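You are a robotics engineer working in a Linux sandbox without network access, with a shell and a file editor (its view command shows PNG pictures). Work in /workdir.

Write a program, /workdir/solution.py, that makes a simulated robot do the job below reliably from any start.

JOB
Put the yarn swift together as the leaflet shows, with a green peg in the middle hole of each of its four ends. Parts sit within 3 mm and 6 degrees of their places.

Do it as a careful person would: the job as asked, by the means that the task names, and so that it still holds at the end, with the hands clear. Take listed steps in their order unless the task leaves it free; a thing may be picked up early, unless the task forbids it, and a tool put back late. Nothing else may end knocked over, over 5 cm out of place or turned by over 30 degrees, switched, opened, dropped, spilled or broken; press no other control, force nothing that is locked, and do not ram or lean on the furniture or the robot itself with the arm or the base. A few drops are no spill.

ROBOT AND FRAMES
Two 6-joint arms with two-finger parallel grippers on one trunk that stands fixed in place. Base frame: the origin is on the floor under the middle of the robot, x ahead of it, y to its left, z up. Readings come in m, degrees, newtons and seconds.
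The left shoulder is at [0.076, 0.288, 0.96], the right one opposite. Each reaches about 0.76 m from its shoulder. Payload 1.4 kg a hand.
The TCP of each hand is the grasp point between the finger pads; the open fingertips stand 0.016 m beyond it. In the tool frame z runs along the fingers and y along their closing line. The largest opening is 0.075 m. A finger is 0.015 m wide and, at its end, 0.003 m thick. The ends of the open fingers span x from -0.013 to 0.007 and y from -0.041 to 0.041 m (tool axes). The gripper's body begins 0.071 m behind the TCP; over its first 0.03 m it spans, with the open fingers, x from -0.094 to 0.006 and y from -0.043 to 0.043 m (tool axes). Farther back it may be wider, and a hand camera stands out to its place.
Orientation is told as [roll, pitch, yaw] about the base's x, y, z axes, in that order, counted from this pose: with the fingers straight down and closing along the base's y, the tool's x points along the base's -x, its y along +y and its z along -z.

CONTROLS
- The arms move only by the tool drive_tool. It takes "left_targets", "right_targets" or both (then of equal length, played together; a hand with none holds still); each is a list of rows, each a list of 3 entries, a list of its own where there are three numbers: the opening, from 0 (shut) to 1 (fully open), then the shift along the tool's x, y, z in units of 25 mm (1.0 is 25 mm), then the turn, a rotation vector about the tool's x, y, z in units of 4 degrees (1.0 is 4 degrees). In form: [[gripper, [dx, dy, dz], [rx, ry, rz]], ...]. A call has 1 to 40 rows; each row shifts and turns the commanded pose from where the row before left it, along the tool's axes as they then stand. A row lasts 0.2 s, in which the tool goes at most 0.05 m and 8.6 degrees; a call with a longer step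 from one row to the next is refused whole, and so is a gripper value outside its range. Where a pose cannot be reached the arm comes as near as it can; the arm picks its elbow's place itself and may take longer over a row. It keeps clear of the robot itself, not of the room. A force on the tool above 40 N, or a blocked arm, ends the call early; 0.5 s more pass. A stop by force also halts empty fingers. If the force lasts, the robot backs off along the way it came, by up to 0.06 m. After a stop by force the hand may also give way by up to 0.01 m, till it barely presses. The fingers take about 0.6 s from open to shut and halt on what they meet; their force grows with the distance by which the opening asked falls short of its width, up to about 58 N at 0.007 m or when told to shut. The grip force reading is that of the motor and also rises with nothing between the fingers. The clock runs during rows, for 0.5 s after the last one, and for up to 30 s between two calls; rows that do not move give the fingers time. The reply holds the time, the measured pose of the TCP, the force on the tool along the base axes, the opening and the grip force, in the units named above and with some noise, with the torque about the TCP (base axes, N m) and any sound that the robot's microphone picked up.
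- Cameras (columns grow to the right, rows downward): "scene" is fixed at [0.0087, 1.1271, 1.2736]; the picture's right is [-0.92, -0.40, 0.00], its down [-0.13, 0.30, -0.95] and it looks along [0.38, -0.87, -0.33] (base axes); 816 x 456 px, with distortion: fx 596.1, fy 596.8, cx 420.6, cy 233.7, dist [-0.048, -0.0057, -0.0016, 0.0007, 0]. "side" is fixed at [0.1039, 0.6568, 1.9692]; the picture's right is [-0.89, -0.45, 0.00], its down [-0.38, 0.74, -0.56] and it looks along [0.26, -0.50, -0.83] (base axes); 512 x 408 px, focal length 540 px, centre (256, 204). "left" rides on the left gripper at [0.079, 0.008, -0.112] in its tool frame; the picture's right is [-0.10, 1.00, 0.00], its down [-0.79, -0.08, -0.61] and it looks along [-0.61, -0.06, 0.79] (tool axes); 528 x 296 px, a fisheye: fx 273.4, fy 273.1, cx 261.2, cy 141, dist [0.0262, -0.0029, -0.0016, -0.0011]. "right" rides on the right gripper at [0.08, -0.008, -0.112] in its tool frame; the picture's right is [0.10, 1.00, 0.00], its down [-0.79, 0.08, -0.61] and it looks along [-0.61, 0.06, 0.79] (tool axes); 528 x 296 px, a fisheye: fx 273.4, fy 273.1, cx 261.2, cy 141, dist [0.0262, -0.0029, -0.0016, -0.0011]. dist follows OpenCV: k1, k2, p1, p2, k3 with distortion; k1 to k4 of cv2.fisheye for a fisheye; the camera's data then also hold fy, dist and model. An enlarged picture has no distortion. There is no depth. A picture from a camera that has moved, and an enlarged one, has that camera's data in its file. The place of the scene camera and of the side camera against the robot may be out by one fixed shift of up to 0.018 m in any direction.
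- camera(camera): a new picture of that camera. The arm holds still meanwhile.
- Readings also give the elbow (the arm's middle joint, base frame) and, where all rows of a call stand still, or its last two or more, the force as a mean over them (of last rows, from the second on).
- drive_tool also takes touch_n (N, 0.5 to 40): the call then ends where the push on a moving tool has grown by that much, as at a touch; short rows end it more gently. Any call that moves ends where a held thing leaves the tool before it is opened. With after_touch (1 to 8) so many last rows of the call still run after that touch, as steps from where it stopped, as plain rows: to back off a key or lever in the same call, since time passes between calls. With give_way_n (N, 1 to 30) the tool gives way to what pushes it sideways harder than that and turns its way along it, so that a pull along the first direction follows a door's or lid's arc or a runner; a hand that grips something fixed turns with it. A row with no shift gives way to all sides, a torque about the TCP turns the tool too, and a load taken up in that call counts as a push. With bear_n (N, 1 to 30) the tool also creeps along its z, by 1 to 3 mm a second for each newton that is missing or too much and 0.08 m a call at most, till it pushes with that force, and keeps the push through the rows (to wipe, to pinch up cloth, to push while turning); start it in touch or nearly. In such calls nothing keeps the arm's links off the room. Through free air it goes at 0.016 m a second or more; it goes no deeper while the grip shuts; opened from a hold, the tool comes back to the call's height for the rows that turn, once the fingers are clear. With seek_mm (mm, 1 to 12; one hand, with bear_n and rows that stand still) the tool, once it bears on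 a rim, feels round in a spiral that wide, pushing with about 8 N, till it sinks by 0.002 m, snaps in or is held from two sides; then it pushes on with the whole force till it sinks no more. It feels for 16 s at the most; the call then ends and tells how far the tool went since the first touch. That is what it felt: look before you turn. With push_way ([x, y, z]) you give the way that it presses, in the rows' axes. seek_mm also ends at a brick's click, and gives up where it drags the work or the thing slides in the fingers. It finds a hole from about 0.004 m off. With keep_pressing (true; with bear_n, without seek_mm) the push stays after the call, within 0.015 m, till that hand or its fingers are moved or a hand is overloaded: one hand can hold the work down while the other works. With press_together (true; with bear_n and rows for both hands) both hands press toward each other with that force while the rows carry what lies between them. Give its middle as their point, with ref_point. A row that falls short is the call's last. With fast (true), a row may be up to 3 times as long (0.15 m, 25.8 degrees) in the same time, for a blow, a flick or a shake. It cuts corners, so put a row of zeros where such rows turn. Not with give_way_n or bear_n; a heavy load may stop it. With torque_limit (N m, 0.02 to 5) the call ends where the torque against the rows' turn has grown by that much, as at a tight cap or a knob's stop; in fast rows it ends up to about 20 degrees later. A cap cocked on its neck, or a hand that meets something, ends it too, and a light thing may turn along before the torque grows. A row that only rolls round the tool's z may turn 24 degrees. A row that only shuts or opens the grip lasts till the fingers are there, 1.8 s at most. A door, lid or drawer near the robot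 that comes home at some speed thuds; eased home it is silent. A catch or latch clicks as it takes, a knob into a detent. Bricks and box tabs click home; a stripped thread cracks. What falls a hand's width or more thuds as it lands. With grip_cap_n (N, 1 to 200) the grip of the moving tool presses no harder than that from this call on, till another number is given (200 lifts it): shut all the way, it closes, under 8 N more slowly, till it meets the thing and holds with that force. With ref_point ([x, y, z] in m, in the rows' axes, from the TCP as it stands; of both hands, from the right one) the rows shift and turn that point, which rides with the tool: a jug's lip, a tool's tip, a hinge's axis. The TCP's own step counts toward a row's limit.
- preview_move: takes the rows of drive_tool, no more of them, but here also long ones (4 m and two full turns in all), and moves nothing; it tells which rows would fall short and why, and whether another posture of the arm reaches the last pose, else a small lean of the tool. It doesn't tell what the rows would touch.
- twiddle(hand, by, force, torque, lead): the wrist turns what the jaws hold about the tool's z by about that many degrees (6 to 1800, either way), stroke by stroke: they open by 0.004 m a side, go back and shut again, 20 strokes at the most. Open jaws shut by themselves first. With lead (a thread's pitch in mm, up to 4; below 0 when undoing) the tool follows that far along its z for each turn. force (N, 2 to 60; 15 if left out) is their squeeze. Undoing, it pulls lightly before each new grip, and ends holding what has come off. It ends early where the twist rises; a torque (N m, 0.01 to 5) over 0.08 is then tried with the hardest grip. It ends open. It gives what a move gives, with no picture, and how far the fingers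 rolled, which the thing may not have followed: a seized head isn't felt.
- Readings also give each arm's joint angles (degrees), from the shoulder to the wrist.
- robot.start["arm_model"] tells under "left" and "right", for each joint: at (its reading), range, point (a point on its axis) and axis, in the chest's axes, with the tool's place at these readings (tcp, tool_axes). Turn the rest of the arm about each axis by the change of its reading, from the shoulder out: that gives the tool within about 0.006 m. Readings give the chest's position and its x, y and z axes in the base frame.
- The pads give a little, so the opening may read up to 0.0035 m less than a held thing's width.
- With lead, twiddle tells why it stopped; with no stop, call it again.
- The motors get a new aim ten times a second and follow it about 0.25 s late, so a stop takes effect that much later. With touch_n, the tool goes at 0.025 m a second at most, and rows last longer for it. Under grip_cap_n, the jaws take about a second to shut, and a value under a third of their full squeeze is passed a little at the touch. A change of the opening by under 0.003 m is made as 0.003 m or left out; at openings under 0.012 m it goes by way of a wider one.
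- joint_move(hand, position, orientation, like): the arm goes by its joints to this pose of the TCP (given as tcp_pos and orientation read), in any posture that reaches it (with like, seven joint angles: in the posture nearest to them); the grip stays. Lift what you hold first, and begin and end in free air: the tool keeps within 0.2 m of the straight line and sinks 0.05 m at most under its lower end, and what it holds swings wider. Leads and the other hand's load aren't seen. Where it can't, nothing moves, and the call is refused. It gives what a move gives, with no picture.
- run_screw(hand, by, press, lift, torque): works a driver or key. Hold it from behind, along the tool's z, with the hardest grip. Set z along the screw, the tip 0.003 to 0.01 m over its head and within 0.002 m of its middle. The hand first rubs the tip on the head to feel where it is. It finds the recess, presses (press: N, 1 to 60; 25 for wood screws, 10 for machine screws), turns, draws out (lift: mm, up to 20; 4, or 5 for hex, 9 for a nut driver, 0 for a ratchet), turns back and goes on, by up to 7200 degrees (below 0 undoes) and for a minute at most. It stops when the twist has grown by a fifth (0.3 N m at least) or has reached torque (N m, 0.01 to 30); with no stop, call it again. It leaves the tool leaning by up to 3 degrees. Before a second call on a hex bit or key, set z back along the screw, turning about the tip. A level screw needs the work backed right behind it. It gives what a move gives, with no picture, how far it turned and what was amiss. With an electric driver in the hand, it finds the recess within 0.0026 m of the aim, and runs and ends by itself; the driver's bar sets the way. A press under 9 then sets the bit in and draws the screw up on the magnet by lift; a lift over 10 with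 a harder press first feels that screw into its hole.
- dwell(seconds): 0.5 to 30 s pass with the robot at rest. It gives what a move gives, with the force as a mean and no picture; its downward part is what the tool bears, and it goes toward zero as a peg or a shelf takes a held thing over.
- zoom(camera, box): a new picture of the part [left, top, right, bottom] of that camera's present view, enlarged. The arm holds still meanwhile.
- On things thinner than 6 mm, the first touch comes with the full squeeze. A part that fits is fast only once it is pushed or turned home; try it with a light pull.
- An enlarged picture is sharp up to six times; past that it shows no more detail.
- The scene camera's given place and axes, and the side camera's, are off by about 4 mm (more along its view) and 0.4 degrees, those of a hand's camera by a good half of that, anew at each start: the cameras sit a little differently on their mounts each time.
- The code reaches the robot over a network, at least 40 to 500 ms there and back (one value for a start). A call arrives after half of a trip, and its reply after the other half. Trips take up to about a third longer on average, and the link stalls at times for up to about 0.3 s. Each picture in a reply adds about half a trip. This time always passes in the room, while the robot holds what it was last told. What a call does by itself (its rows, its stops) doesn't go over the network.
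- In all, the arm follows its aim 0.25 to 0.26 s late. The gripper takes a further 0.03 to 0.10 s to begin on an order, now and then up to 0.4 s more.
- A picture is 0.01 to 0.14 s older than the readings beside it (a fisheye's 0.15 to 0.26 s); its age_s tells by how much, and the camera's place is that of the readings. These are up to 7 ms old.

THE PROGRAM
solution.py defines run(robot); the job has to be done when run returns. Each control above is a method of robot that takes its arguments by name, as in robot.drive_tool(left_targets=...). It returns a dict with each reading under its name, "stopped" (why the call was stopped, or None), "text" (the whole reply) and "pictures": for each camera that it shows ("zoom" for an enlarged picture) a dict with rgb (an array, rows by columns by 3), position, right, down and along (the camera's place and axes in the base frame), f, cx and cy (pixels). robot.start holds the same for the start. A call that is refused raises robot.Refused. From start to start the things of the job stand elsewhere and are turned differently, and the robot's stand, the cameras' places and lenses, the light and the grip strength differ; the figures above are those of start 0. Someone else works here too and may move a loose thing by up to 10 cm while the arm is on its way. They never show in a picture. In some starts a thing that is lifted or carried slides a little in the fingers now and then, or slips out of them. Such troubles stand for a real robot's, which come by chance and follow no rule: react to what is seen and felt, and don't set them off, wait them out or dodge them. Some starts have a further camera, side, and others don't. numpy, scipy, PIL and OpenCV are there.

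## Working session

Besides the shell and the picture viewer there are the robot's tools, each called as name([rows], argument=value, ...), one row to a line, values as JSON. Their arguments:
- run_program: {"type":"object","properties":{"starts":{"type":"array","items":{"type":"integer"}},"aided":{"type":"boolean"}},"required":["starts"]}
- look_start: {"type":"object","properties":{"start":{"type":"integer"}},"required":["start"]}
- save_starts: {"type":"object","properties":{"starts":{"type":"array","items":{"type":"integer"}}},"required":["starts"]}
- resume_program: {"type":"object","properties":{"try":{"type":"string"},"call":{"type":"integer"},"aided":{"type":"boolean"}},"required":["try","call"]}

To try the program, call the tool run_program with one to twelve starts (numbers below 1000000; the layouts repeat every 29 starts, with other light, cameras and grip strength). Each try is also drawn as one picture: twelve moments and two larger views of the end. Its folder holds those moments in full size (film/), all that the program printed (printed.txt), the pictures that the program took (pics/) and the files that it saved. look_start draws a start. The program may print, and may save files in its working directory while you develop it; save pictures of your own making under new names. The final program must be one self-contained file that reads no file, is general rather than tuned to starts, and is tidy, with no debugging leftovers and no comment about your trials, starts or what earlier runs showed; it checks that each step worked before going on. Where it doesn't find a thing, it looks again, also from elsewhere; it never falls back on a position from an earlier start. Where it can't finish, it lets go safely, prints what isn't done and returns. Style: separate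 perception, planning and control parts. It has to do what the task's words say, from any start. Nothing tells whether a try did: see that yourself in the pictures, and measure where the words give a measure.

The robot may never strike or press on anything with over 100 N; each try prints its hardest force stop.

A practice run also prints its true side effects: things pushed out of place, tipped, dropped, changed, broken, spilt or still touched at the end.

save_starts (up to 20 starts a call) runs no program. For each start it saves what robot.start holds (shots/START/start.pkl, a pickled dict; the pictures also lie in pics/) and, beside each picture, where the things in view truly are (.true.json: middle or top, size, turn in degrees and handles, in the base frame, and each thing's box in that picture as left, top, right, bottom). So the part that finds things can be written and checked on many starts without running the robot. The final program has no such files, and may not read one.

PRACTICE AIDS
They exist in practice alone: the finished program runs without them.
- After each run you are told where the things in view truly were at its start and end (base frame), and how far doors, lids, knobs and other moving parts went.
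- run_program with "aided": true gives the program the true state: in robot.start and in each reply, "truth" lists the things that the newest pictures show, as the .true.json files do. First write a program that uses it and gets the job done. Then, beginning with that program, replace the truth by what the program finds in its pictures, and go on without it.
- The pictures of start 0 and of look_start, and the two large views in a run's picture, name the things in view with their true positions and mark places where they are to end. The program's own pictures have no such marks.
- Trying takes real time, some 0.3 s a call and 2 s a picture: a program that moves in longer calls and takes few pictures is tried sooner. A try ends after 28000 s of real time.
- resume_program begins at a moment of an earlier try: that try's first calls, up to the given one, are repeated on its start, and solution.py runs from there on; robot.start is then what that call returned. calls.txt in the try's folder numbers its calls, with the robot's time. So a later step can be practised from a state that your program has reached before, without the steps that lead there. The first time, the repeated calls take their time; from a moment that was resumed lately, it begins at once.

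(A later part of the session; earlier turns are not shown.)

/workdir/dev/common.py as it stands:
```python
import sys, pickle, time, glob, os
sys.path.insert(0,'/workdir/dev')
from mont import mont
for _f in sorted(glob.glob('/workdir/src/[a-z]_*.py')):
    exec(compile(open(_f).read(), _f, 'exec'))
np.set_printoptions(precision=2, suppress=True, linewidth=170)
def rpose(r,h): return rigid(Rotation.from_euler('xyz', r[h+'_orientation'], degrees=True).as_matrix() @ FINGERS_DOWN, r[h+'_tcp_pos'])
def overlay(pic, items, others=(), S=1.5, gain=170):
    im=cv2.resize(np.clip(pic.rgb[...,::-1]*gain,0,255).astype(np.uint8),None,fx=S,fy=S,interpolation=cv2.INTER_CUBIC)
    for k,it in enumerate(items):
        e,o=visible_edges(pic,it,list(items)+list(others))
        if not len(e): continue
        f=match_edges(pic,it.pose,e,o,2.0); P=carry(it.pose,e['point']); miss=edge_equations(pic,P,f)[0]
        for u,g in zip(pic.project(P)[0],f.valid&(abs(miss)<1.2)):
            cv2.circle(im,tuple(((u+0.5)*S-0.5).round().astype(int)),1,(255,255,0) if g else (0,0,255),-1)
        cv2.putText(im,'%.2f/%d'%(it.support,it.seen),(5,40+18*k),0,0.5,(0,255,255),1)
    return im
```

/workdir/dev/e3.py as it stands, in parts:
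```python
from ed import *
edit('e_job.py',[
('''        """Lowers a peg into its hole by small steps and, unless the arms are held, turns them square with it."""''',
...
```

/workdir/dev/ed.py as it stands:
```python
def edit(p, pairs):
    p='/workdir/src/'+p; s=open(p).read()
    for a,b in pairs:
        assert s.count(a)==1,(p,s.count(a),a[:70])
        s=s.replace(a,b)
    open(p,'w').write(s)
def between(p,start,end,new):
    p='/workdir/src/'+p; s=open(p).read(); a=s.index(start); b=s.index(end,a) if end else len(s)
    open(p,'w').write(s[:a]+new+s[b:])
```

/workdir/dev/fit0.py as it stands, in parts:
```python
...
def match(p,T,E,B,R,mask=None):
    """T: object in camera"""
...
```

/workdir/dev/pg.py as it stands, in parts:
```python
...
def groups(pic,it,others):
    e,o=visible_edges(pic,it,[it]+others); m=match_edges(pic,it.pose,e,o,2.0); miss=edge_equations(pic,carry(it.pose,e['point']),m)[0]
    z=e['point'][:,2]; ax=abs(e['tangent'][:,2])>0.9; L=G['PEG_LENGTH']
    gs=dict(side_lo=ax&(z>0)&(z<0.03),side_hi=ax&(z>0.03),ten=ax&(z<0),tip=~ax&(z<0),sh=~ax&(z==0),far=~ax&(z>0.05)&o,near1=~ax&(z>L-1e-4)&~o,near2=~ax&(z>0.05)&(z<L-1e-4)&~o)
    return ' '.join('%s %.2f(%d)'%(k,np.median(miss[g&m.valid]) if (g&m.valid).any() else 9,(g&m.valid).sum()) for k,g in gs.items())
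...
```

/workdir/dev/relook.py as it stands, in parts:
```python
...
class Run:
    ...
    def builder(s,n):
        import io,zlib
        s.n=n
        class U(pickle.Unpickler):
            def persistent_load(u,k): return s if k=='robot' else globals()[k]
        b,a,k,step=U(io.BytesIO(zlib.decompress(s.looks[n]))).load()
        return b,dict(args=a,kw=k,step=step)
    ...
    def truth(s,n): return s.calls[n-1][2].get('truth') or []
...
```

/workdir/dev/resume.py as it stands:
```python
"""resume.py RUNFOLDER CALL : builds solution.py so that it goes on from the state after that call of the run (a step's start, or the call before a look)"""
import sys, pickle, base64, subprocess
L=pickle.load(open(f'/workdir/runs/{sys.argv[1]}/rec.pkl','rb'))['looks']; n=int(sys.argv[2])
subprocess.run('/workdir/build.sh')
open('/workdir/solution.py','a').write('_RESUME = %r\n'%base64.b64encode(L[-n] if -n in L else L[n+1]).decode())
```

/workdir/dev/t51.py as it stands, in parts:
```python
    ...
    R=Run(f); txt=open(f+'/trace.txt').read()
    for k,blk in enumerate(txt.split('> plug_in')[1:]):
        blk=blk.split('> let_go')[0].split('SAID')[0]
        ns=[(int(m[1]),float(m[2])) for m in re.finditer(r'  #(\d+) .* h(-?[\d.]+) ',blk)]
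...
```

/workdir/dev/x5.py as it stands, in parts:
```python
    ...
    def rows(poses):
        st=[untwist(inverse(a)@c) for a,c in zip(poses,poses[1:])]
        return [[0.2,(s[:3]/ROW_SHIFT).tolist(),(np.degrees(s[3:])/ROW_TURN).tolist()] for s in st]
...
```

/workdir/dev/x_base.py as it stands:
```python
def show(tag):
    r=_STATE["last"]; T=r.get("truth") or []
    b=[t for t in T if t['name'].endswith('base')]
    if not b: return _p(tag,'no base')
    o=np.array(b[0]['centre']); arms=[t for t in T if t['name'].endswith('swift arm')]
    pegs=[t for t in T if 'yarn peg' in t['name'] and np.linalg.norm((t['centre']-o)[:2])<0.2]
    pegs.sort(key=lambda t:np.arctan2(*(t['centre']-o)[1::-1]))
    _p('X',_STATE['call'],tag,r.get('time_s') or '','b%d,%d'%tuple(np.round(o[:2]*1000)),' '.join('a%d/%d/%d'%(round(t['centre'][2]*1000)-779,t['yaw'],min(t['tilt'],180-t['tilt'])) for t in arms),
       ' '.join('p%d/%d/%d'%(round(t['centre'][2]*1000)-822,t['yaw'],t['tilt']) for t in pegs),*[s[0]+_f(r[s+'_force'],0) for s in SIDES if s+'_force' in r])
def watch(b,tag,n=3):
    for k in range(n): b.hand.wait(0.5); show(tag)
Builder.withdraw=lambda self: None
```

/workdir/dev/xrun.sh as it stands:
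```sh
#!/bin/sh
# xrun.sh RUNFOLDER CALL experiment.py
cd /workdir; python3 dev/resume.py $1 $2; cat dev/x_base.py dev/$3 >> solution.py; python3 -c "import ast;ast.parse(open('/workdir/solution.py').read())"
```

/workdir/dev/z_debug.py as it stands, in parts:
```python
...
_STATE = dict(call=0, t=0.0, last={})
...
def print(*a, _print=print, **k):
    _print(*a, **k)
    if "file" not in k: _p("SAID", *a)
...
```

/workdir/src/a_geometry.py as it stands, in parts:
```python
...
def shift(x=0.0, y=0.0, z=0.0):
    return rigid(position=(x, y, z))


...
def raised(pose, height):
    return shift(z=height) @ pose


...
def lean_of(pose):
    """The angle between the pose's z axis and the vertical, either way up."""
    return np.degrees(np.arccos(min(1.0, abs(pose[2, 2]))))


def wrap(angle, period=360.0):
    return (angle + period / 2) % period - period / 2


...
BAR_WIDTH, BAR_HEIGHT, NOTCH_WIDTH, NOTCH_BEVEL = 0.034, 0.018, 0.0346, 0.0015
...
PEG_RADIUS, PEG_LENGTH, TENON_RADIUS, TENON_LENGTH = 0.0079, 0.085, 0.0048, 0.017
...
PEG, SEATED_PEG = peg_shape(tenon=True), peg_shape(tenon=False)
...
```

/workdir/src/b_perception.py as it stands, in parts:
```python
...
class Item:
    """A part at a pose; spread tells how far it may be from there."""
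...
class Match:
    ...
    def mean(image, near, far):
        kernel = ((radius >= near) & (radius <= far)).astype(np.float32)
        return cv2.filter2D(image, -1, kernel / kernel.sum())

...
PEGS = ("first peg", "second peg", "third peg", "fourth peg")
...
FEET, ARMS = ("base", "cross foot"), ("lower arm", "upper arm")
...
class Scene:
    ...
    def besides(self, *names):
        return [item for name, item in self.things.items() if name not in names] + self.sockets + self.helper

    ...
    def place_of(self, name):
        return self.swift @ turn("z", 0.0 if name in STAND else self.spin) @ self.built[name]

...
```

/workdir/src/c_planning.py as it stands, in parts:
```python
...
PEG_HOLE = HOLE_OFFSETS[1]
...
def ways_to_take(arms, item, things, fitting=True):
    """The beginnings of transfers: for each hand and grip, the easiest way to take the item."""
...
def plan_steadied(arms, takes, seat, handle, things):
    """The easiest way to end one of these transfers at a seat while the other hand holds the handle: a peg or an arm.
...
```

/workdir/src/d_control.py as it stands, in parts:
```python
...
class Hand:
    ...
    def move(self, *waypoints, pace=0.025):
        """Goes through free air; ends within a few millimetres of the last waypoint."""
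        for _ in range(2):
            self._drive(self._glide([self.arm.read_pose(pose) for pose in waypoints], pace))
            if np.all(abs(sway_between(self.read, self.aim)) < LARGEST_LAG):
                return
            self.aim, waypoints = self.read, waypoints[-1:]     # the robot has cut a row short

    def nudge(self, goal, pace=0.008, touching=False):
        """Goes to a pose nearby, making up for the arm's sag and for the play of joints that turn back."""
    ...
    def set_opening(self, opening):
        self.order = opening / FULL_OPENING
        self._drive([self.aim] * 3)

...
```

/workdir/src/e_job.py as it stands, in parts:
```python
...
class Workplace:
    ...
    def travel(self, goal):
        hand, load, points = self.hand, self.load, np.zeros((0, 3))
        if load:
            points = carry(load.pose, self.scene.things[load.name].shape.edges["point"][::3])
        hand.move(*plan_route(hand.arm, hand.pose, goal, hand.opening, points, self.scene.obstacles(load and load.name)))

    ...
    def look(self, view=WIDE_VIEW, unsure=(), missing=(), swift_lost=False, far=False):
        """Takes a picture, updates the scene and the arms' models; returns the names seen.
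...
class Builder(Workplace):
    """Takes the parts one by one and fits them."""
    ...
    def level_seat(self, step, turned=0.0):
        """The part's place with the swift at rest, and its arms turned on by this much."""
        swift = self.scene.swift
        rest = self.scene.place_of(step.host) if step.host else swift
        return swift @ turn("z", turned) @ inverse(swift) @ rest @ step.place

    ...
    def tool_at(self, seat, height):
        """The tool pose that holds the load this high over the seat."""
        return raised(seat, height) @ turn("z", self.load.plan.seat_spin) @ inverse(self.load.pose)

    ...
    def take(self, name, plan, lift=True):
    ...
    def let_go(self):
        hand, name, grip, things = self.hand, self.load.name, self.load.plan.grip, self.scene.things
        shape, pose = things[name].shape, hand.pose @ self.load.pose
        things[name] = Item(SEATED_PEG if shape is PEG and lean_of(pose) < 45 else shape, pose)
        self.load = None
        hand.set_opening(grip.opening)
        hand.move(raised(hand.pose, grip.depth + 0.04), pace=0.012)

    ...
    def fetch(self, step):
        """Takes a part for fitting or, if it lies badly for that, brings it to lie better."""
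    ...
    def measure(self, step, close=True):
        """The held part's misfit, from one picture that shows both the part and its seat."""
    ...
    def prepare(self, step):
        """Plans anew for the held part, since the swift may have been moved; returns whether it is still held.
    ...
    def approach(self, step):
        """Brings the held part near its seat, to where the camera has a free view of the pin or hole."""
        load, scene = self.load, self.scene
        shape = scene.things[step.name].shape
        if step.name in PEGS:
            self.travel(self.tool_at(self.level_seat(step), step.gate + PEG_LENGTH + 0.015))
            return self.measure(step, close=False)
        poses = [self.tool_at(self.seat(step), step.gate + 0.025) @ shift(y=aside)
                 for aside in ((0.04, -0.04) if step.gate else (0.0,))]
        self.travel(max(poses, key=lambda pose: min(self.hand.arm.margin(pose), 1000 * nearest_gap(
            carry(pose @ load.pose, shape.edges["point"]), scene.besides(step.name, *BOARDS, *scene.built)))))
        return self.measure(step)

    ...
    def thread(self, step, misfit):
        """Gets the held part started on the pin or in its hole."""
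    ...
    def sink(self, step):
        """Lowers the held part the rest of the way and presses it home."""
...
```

```bash
cd /workdir/dev; cat > t64.py <<'E'
from relook import *
for f in sorted(glob.glob('/workdir/runs/035_start*')+glob.glob('/workdir/runs/041_start*')):
    R=Run(f)
    for n in sorted((k for k in R.looks if k<0),reverse=True):
        b,L=R.builder(n)
        if L['step'].name in PEGS: break
    sc=b.scene; sc.helper=[]; t=time.time()
    holes = [(shift(way * PEG_HOLE, 0, BAR_HEIGHT / 2), arm) for arm in ARMS for way in (-1, 1)]
    seats=sorted([sc.place_of(a)@p for p,a in holes],key=lambda s:-s[1,3])
    pegs=sorted(PEGS, key=lambda name: np.linalg.norm(sc.things[name].place - sc.swift[:3, 3]))
    out=[]; first=Item(SEATED_PEG,seats[0])
    for seat in seats[1:]:
        d=(seat-sc.swift)[:2,3]; o='%4.0f '%np.degrees(np.arctan2(d[1],d[0]))
        things=sc.besides(*pegs[:2]); takes=ways_to_take(b.arms,sc.things[pegs[1]],things)
        plans=plan_steadied(b.arms,takes,seat,first,things)
        o+= '%s%.0f h%.0f c%.0f'%(plans[0].arm.side[0],lean_of(plans[0].grip.tool),lean_of(plans[1].grip.tool),plans[0].cost) if plans else 'none'
        out.append('%-24s'%o)
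    print(f[-2:],np.round(sc.swift[:2,3],2),'%.0fs'%(time.time()-t),'|'.join(out))
E
python3 t64.py
```

```text
14 [0.45 0.06] 3s  179 r35 h20 c4         |  -1 r42 h42 c34        | -91 r20 h20 c1         
15 [ 0.4  -0.01] 3s   15 r28 h42 c6         |-165 r28 h10 c4         | -75 r20 h20 c1         
16 [0.35 0.01] 4s    0 r20 h35 c3         |-180 r28 h10 c4         | -90 r20 h10 c1         
17 [0.45 0.06] 3s  180 r35 h20 c4         |  -0 r42 h42 c19        | -90 r20 h20 c1         
30 [ 0.4  -0.02] 3s   14 r28 h42 c6         |-166 r35 h20 c4         | -76 r20 h20 c1         
32 [0.47 0.03] 3s    1 r42 h42 c20        |-179 r35 h20 c4         | -89 r20 h20 c1         
33 [ 0.51 -0.04] 2s    0 r42 h42 c15        |-180 r35 h20 c5         | -90 r20 h28 c1         
34 [ 0.43 -0.06] 2s   15 r28 h42 c6         |-165 r28 h10 c4         | -75 r20 h20 c1         
36 [0.36 0.01] 4s   30 r35 h42 c12        |-150 r28 h10 c4         | -60 r20 h20 c1         
37 [0.38 0.01] 4s   33 r28 h42 c7         |-147 r28 h10 c3         | -57 r20 h20 c0         
40 [ 0.5  -0.03] 2s   15 r42 h42 c19        |-165 r35 h20 c4         | -75 r20 h20 c1         
42 [0.45 0.01] 3s    0 r35 h42 c9         |-180 r35 h20 c4         | -90 r20 h20 c1         
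14 [0.45 0.06] 3s    0 r42 h42 c26        |-180 r35 h20 c4         | -90 r20 h20 c1         
29 [ 0.45 -0.03] 2s    0 r35 h42 c8         |-180 r35 h20 c4         | -90 r20 h20 c1         
30 [ 0.39 -0.02] 3s   15 r28 h42 c6         |-165 r35 h20 c4         | -75 r20 h20 c1         
31 [0.45 0.08] 2s    0 none               |-180 r35 h20 c4         | -90 r28 h20 c2         
32 [0.47 0.03] 3s    1 r42 h42 c19        |-179 r35 h20 c4         | -89 r20 h20 c1         
34 [ 0.43 -0.06] 2s   14 r28 h42 c6         |-166 r28 h10 c4         | -76 r20 h20 c1         
35 [0.39 0.05] 4s   30 r42 h42 c19        |-150 r28 h10 c2         | -60 r20 h20 c2         
38 [0.42 0.02] 2s   16 r35 h42 c10        |-164 r35 h20 c4         | -74 r20 h20 c1         
39 [ 0.35 -0.07] 3s  173 r28 h10 c6         |  -7 r20 h35 c3         | -97 r10 h20 c1         
40 [ 0.5  -0.03] 2s   14 r42 h42 c17        |-166 r35 h20 c4         | -76 r20 h20 c1         
41 [0.44 0.04] 3s   10 r42 h42 c15        |-170 r35 h20 c5         | -80 r20 h20 c1         
42 [0.45 0.01] 3s    0 r35 h42 c9         |-180 r35 h20 c4         | -90 r20 h20 c1         
```

```bash
cd /workdir; python3 - <<'E'
import sys; sys.path.insert(0,'dev')
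from ed import *
edit('e_job.py',[
("""            self.travel(self.tool_at(self.level_seat(step), step.gate + PEG_LENGTH + 0.015))
            return self.measure(step, close=False)
""","""            self.travel(self.tool_at(self.level_seat(step), step.gate + PEG_LENGTH + 0.015))
            self.hand.nudge(self.tool_at(self.level_seat(step), step.gate + 0.025), pace=0.02)
            return self.measure(step, close=False)
"""),
])
E
cat > dev/x7.py <<'E'
def experiment(b):
    scene=b.scene
    step=replace([s for s in b.steps if s.name not in scene.built][0],opposite=b.steps[0].name); _STATE['step']=step
    b.fetch(step); b.prepare(step); m=b.approach(step); hand=b.hand
    for k in range(10):
        b.thread(step,m); show('threaded'); b.sink(step); show('sunk')
        hand.set_opening(0.04); watch(b,'  open',3); hand.set_opening(0.0); show('  shut')
        b.measure(step)
        hand.nudge(b.tool_at(b.level_seat(step),0.012),pace=0.004); b.measure(step); hand.nudge(b.tool_at(b.level_seat(step),0.03),pace=0.004); show('  out')
        hand.move(raised(hand.pose,0.03)@shift(0.005*np.cos(k),0.005*np.sin(k))); m=b.measure(step)
Builder.build=experiment
E
dev/xrun.sh 041_start29 241 x7.py
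```

```text
(no output)
```

resume_program(try="runs/041_start29", call=241, aided=true)

```text
start 29: the program ran to its end; ended at 427 s after 41 calls; force stops 0; side effects: swift peg is still touched; swift peg is still touched; picture: runs/042_start29/film.png
truly, at the start (base frame, m): swift base middle [0.494, -0.008, 0.77], turned -12.0 degrees; dark cross foot middle [0.486, 0.196, 0.763], turned -14.0 degrees; bearing disc middle [0.653, -0.287, 0.752], turned -36.0 degrees; swift arm middle [0.505, 0.273, 0.763], turned -14.0 degrees; swift arm middle [0.524, 0.351, 0.763], turned -14.0 degrees; green yarn peg middle [0.411, -0.324, 0.798], turned -84.0 degrees; green yarn peg middle [0.421, -0.423, 0.798], turned -84.0 degrees; green yarn peg middle [0.51, -0.313, 0.798], turned -84.0 degrees; green yarn peg middle [0.521, -0.412, 0.798], turned -84.0 degrees; closet door middle [0.377, -0.766, 1.056], slid to 0.88 (shut 0.0, open 0.88); swift bar board middle [0.505, 0.273, 0.747], turned -104.0 degrees; swift peg board middle [0.516, -0.373, 0.752], turned -84.0 degrees
truly, at the end (base frame, m): swift base middle [0.44, -0.025, 0.77], turned 0.0 degrees; dark cross foot middle [0.44, -0.025, 0.749], turned -90.0 degrees; bearing disc middle [0.44, -0.025, 0.764], turned 45.0 degrees; swift arm middle [0.44, -0.025, 0.779], turned -6.0 degrees; swift arm middle [0.44, -0.025, 0.779], turned -96.0 degrees; green yarn peg middle [0.393, 0.073, 0.748], turned -5.0 degrees; green yarn peg middle [0.42, -0.423, 0.798], turned -84.0 degrees; green yarn peg middle [0.45, 0.08, 0.823], turned -41.0 degrees; green yarn peg middle [0.544, -0.034, 0.826], turned -173.0 degrees; swift bar board middle [0.505, 0.273, 0.747], turned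 -104.0 degrees; yarn swift leaflet middle [0.843, -0.118, 0.873], turned -95.0 degrees; swift peg board middle [0.515, -0.372, 0.752], turned -84.0 degrees; descant parts board middle [0.625, 0.277, 0.514], turned -90.0 degrees; short red chime bar middle [0.593, 0.13, 0.415], turned -90.0 degrees
truly, parts that move: closet door slides from 0 (shut) to 880 (open) mm: 880 at the start, 880 to 880 on the way, 880 at the end
Not finished: the first peg cannot be made out between the fingers.
```

```bash
cd /workdir; grep -v -E "^ +(nudge|jaw)" runs/042_start29/trace.txt | cut -c1-150 | tail -42
```

```text
TAKE first peg #0 t=0.0 right tilt 35 x0 spins 345 30 cost 8 at [0.518 -0.415 0.764]
  #3 r p192 W[-2 -4] grasp[-0.3 3.6 103.5][1.0 0.3 0.3]
  #5 r p198 W[-2 -4] grasp[-0.9 0.2 64.8][0.0 0.1 0.0]
  #7 r p199 p293 W[-1 -4] grasp[-0.9 -0.9 0.4][-0.3 0.3 -0.0]
  #10 r p199 p299 W[-1 -3] h9.0 m[67.7 -382.3] l1.2 t0.0 above10.8
   > steady third peg left tilt 42 spin 240
  #13 l p399 ft98 lo99 up99 ba90 W[-0 -2]
  #15 l p399 ft96 lo99 up99 ba92 W[-0 -1]
  #17 l p399 ft98 ba98 W[0 -2]
  #21 r p199 lo99 W[0 -2] h48.3 m[3.7 -0.5] l1.5 t0.0 above48.5
  #23 r p191 lo99 W[1 -3] h23.9 m[0.1 2.7] l0.5 t0.0 above24.0 spin-1.0
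  #25 r p184 lo99 W[1 -3] h20.2 m[-0.5 0.5] l0.7 t0.0 above20.3 spin-1.1
   > dive [0.0 0.0]
  #27 r p189 lo98 W[1 -3] h15.8 m[0.8 0.3] l0.8 t0.0 above14.6
  #29 r p195 lo99 W[0 -3] h11.7 m[1.3 0.2] l1.6 t0.0 above13.5
  #31 r p196 lo94 W[0 -2] h9.6 m[1.6 -0.1] l1.7 t0.0 above9.6
X 31 threaded  b452,-25 a0/0/0 a0/-89/0 p11/-42/1 p0/-38/1 p0/-10/0
   > sink
    press 4
  #34 r p199 lo99 W[1 -3] h-0.9 m[2.0 0.1] l1.7 t0.0 above-3.3
X 34 sunk  b452,-25 a0/0/1 a0/-89/1 p-2/-43/0 p0/-38/1 p3/-10/1
X 36   open 421.2 b452,-25 a1/0/3 a2/-90/3 p7/-53/2 p-4/-168/3 p1/-38/1 l[-1 -1 2] r[-1 -1 0]
X 37   open 422.4 b448,-26 a0/-2/0 a0/-92/0 p1/-152/2 p1/-39/1 p0/-81/1 l[0 1 0] r[-0 -1 0]
X 38   open 423.5 b445,-25 a0/-3/1 a0/-93/1 p1/-163/1 p0/-40/1 p-1/-105/2 l[-0 0 0] r[-1 -0 0]
X 39   shut 425.2 b440,-25 a0/-6/0 a0/-96/0 p4/-173/2 p1/-41/1 p-74/-5/90 l[0 1 -0] r[-1 -0 0]
  #40 r lo83 W[-1 -2] spin-4.7
  #41 r lo84 W[-1 -3] spin-4.7
SAID Not finished: the first peg cannot be made out between the fingers.
END real 153s cpu 8s calls 41
```

```bash
cd /workdir; dev/xrun.sh 041_start29 205 x7.py
```

```text
(no output)
```

resume_program(try="runs/041_start29", call=205, aided=true)

```text
start 29: the program ran to its end; ended at 383 s after 39 calls; force stops 0; side effects: swift peg is still touched; swift peg is still touched; picture: runs/043_start29/film.png
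truly, at the start (base frame, m): swift base middle [0.494, -0.008, 0.77], turned -12.0 degrees; dark cross foot middle [0.486, 0.196, 0.763], turned -14.0 degrees; bearing disc middle [0.653, -0.287, 0.752], turned -36.0 degrees; swift arm middle [0.505, 0.273, 0.763], turned -14.0 degrees; swift arm middle [0.524, 0.351, 0.763], turned -14.0 degrees; green yarn peg middle [0.411, -0.324, 0.798], turned -84.0 degrees; green yarn peg middle [0.421, -0.423, 0.798], turned -84.0 degrees; green yarn peg middle [0.51, -0.313, 0.798], turned -84.0 degrees; green yarn peg middle [0.521, -0.412, 0.798], turned -84.0 degrees; closet door middle [0.377, -0.766, 1.056], slid to 0.88 (shut 0.0, open 0.88); swift bar board middle [0.505, 0.273, 0.747], turned -104.0 degrees; swift peg board middle [0.516, -0.373, 0.752], turned -84.0 degrees
truly, at the end (base frame, m): swift base middle [0.451, -0.025, 0.77], turned -1.0 degrees; dark cross foot middle [0.451, -0.025, 0.749], turned -91.0 degrees; bearing disc middle [0.451, -0.026, 0.764], turned 21.0 degrees; swift arm middle [0.451, -0.025, 0.779], turned -1.0 degrees; swift arm middle [0.451, -0.025, 0.779], turned -90.0 degrees; green yarn peg middle [0.346, -0.024, 0.822], turned -68.0 degrees; green yarn peg middle [0.42, -0.423, 0.798], turned -84.0 degrees; green yarn peg middle [0.45, 0.08, 0.822], turned -36.0 degrees; green yarn peg middle [0.52, -0.412, 0.798], turned -84.0 degrees; swift bar board middle [0.505, 0.273, 0.747], turned -104.0 degrees; swift peg board middle [0.515, -0.373, 0.752], turned -84.0 degrees; descant parts board middle [0.625, 0.277, 0.514], turned -90.0 degrees; yarn swift leaflet middle [0.843, -0.118, 0.873], turned -95.0 degrees; short red chime bar middle [0.593, 0.13, 0.415], turned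 -90.0 degrees
truly, parts that move: closet door slides from 0 (shut) to 880 (open) mm: 880 at the start, 880 to 880 on the way, 880 at the end
Not finished: the fourth peg cannot be made out between the fingers.
```

```bash
cd /workdir; grep -E "^X|SAID|steady|TAKE" runs/043_start29/trace.txt | cut -c1-110
```

```text
TAKE fourth peg #0 t=0.0 right tilt 35 x0 spins 0 45 cost 4 at [0.410 -0.327 0.764]
   > steady third peg left tilt 20 spin 240
X 29 threaded  b451,-24 a0/1/0 a0/-89/0 p9/-39/2 p0/-36/1
X 32 sunk  b451,-24 a1/0/3 a1/-90/2 p0/-36/0 p-4/-39/2
X 34   open 376.5 b452,-25 a0/0/0 a0/-90/0 p0/-36/1 p0/-67/1 l[-1 1 1] r[0 1 -0]
X 35   open 377.6 b452,-25 a0/0/0 a0/-90/0 p0/-36/1 p0/-67/0 l[-0 1 0] r[-0 0 -0]
X 36   open 378.8 b452,-25 a0/0/0 a0/-90/0 p0/-36/1 p0/-67/0 l[0 -0 0] r[-1 0 1]
X 37   shut 380.6 b451,-25 a0/-1/0 a0/-90/0 p0/-36/1 p0/-68/0 l[-1 -0 2] r[-0 0 0]
SAID Not finished: the fourth peg cannot be made out between the fingers.
```

```bash
cd /workdir; cat > dev/x7.py <<'E'
def experiment(b):
    scene=b.scene
    step=replace([s for s in b.steps if s.name not in scene.built][0],opposite=b.steps[0].name); _STATE['step']=step
    b.fetch(step); b.prepare(step); m=b.approach(step); hand=b.hand
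    for k in range(12):
        b.thread(step,m); b.sink(step); show('sunk'); plan=b.load.plan
        b.let_go(); watch(b,'  open',2)
        scene.things[step.name]=Item(SEATED_PEG,b.level_seat(step)); b.look(unsure=[step.name])
        b.take(step.name,replace(plan,spin=plan.seat_spin),lift=False)
        hand.nudge(b.tool_at(b.level_seat(step),0.012),pace=0.004); b.measure(step); hand.nudge(b.tool_at(b.level_seat(step),0.03),pace=0.004); show('  out')
        hand.move(raised(hand.pose,0.02)@shift(0.005*np.cos(k),0.005*np.sin(k))); m=b.measure(step)
Builder.build=experiment
E
dev/xrun.sh 041_start29 205 x7.py
```

```text
(no output)
```

resume_program(try="runs/041_start29", call=205, aided=true)

```text
start 29: the program ran to its end; ended at 495 s after 121 calls; force stops 0; side effects: swift peg is still touched; swift peg is still touched; picture: runs/044_start29/film.png
truly, at the start (base frame, m): swift base middle [0.494, -0.008, 0.77], turned -12.0 degrees; dark cross foot middle [0.486, 0.196, 0.763], turned -14.0 degrees; bearing disc middle [0.653, -0.287, 0.752], turned -36.0 degrees; swift arm middle [0.505, 0.273, 0.763], turned -14.0 degrees; swift arm middle [0.524, 0.351, 0.763], turned -14.0 degrees; green yarn peg middle [0.411, -0.324, 0.798], turned -84.0 degrees; green yarn peg middle [0.421, -0.423, 0.798], turned -84.0 degrees; green yarn peg middle [0.51, -0.313, 0.798], turned -84.0 degrees; green yarn peg middle [0.521, -0.412, 0.798], turned -84.0 degrees; closet door middle [0.377, -0.766, 1.056], slid to 0.88 (shut 0.0, open 0.88); swift bar board middle [0.505, 0.273, 0.747], turned -104.0 degrees; swift peg board middle [0.516, -0.373, 0.752], turned -84.0 degrees
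truly, at the end (base frame, m): swift base middle [0.418, -0.043, 0.775], turned 2.0 degrees; dark cross foot middle [0.418, -0.044, 0.754], turned -88.0 degrees; bearing disc middle [0.418, -0.044, 0.769], turned 23.0 degrees; swift arm middle [0.419, -0.043, 0.79], turned -6.0 degrees; swift arm middle [0.419, -0.043, 0.79], turned -96.0 degrees; green yarn peg middle [0.318, -0.03, 0.845], turned 131.0 degrees; green yarn peg middle [0.421, -0.423, 0.798], turned -84.0 degrees; green yarn peg middle [0.431, 0.065, 0.822], turned -40.0 degrees; green yarn peg middle [0.52, -0.412, 0.798], turned -84.0 degrees; swift bar board middle [0.505, 0.273, 0.747], turned -104.0 degrees; swift peg board middle [0.516, -0.373, 0.752], turned -84.0 degrees; descant parts board middle [0.625, 0.277, 0.514], turned -90.0 degrees; yarn swift leaflet middle [0.843, -0.118, 0.873], turned -95.0 degrees
truly, parts that move: closet door slides from 0 (shut) to 880 (open) mm: 880 at the start, 880 to 880 on the way, 880 at the end
Not finished: the swift is not where it was.
```

```bash
cd /workdir; grep -E "^X|SAID|steady" runs/044_start29/trace.txt | cut -c1-75
```

```text
   > steady third peg left tilt 20 spin 240
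X 62 sunk  b451,-24 a1/0/3 a1/-90/2 p-1/-38/0 p-4/-39/1
X 65   open 412.2 b448,-25 a0/0/0 a0/-91/1 p0/-40/1 p7/123/5 l[-2 1 -1] r[1
X 66   open 413.3 b448,-25 a0/-1/0 a0/-91/0 p0/-40/1 p0/123/0 l[-1 -0 0] r[
X 81   out 434.6 b448,-25 a0/-1/0 a0/-91/0 p0/-39/1 p30/121/7 l[-1 -0 -0] r
X 99 sunk  b448,-25 a1/-3/4 a2/-93/3 p1/-38/1 p-5/120/5
X 102   open 467.6 b447,-25 a0/-4/0 a0/-94/1 p1/-38/3 p1/120/2 l[-0 -0 0] r
X 103   open 468.7 b446,-25 a0/-5/0 a0/-94/0 p1/-38/3 p0/133/2 l[0 -1 0] r[
X 118   out 491.8 b426,-38 a8/-5/5 a9/-95/6 p0/-40/4 p17/131/3 l[-2 -1 2] r
SAID Not finished: the swift is not where it was.
```

```bash
cd /workdir/dev; cat > t65.py <<'E'
from relook import *
import re
for f in sorted(sum([glob.glob(f'/workdir/runs/{a}_start*') for a in sys.argv[1:]],[])):
    R=Run(f); rows=[]; on=False; out=[]
    L=open(f+'/trace.txt').read().splitlines()
    for k,line in enumerate(L):
        if '> plug_in' in line: on=True; rows=[]
        m=re.match(r'  #(\d+) .* h(-?[\d.]+) m\[(\S+) (\S+)\] l([\d.]+).*above(-?[\d.]+)',line)
        if on and m: rows.append([float(x) for x in m.groups()])
        if on and '> let_go' in line:
            on=False; r=np.array(rows); n=int(r[-1,0]); pre=r[(r[:,1]>18)&(r[:,1]<50)]
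            def pegs(n): 
                T=R.truth(n); return [t for t in T if 'yarn peg' in t['name'] and t['centre'][2]>0.81]
            a=pegs(n); n2=next(j for j in range(n+3,n+9) if R.calls[j-1][0]=='zoom'); b=pegs(n2)
            d=[]
            for t in a:
                u=min(b,key=lambda u:np.linalg.norm(np.subtract(u['centre'],t['centre']))) if b else None
                d.append('z%d dy%d'%(round(t['centre'][2]*1000-822),wrap(u['yaw']-t['yaw'])) if u else 'gone')
            out.append('n%d h%.1f tip%.1f pre%.1f %s'%(len(r),r[-1,1],r[-1,1]-r[-1,5],np.mean(pre[:,1]-pre[:,5]) if len(pre) else 0,','.join(d)))
    print(f[-11:],' | '.join(out))
E
python3 t65.py 040 041
```

```text
040_start14 n48 h-0.1 tip-0.3 pre-0.0 z0 dy0 | n13 h2.1 tip-0.7 pre-1.0 z0 dy0,z2 dy0
040_start17 n15 h0.1 tip0.0 pre-0.2 z0 dy0 | n13 h1.8 tip-0.2 pre-0.5 z0 dy0,z2 dy0
040_start18 n15 h1.8 tip0.3 pre0.3 z2 dy0 | n11 h1.6 tip-0.8 pre-1.3 z0 dy0,z1 dy0
040_start29 n12 h1.9 tip-0.7 pre-1.3 z2 dy0 | n11 h0.0 tip-0.2 pre-0.6 z0 dy0,z0 dy0
040_start31 
040_start34 n15 h1.3 tip-0.6 pre-0.8 z1 dy0 | n18 h1.2 tip0.0 pre-0.0 z0 dy0,z1 dy0
040_start35 n13 h1.7 tip-0.9 pre-1.5 z2 dy0
040_start38 n11 h0.3 tip-0.4 pre-0.7 z0 dy0 | n21 h1.0 tip-0.4 pre-0.5 z0 dy0,z1 dy0 | n12 h1.9 tip0.1 pre-0.2 z0 dy0,z0 dy0,z0 dy0,z2 dy0
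040_start39 
040_start40 n19 h1.0 tip-0.3 pre-0.5 z1 dy-1 | n10 h0.2 tip-1.1 pre-1.8 z0 dy0,z0 dy0
040_start41 n14 h2.1 tip-0.2 pre-0.3 z2 dy0 | n16 h1.8 tip-0.4 pre-0.5 z2 dy0,z0 dy0
040_start42 n12 h0.8 tip-0.3 pre-1.1 z1 dy0 | n10 h1.8 tip-0.3 pre-0.5 z0 dy0,z2 dy0
041_start14 n13 h0.9 tip0.0 pre0.0 z1 dy0 | n20 h0.0 tip-1.3 pre-1.0 z0 dy0,z0 dy0
041_start29 n11 h2.0 tip-0.8 pre-1.3 z2 dy0 | n11 h0.4 tip-0.3 pre-0.7 z0 dy0,z0 dy0
041_start30 n11 h-0.0 tip-0.3 pre-0.8 z0 dy0 | n14 h1.6 tip-0.1 pre-0.1 z0 dy0,z2 dy0
041_start31 n12 h0.7 tip0.0 pre0.1 z1 dy0 | n16 h2.0 tip0.2 pre0.1 z0 dy0,z2 dy0
041_start32 n11 h0.3 tip-0.2 pre-0.9 z0 dy0 | n14 h2.2 tip0.1 pre0.1 z2 dy0,z0 dy0
041_start34 n11 h0.9 tip-0.3 pre-0.9 z1 dy0 | n12 h1.2 tip0.0 pre-0.3 z0 dy0,z1 dy0
041_start35 n12 h0.2 tip-1.1 pre-1.5 z0 dy0 | n28 h5.4 tip-0.3 pre0.2 z6 dy-25,z0 dy34 | n18 h0.3 tip0.1 pre0.3 z0 dy0,z0 dy0,z0 dy0
041_start38 n13 h0.3 tip-0.3 pre-0.6 z0 dy0 | n16 h0.3 tip-0.1 pre-0.4 z0 dy0,z0 dy0
041_start39 n15 h1.9 tip0.0 pre-0.3 z2 dy0 | n11 h1.6 tip-0.6 pre-0.7 z1 dy0,z0 dy0
041_start40 n11 h0.2 tip-1.2 pre-1.7 z0 dy0 | n27 h1.0 tip0.0 pre-0.3 z0 dy0,z1 dy0
041_start41 n16 h0.5 tip-0.2 pre-0.3 z1 dy0 | n17 h0.0 tip-0.3 pre-0.7 z0 dy0,z0 dy0
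041_start42 n11 h0.9 tip-0.6 pre-1.1 z1 dy0 | n12 h0.9 tip-0.5 pre-0.7 z0 dy0,z1 dy0
```

```bash
cd /workdir; ls; wc -l src/*; cat build.sh; ls bak; ls runs | tail -20
```

```text
bak
build.sh
dev
pics
runs
shots
solution.py
src
start0
summ.py
   432 src/a_geometry.py
   783 src/b_perception.py
   325 src/c_planning.py
   137 src/d_control.py
   627 src/e_job.py
  2304 total
#!/bin/sh
# build.sh [final]
cd /workdir; cat src/[a-z]_*.py > solution.py
[ "$1" = final ] || cat dev/z_debug.py >> solution.py
python3 -c "import ast;ast.parse(open('/workdir/solution.py').read())"
src_1
src_2
src_3
src_4
src_5
src_6
src_7
src_8
src_9
040_start38
040_start39
040_start40
040_start41
040_start42
041_start14
041_start29
041_start30
041_start31
041_start32
041_start34
041_start35
041_start38
041_start39
041_start40
041_start41
041_start42
042_start29
043_start29
044_start29
```

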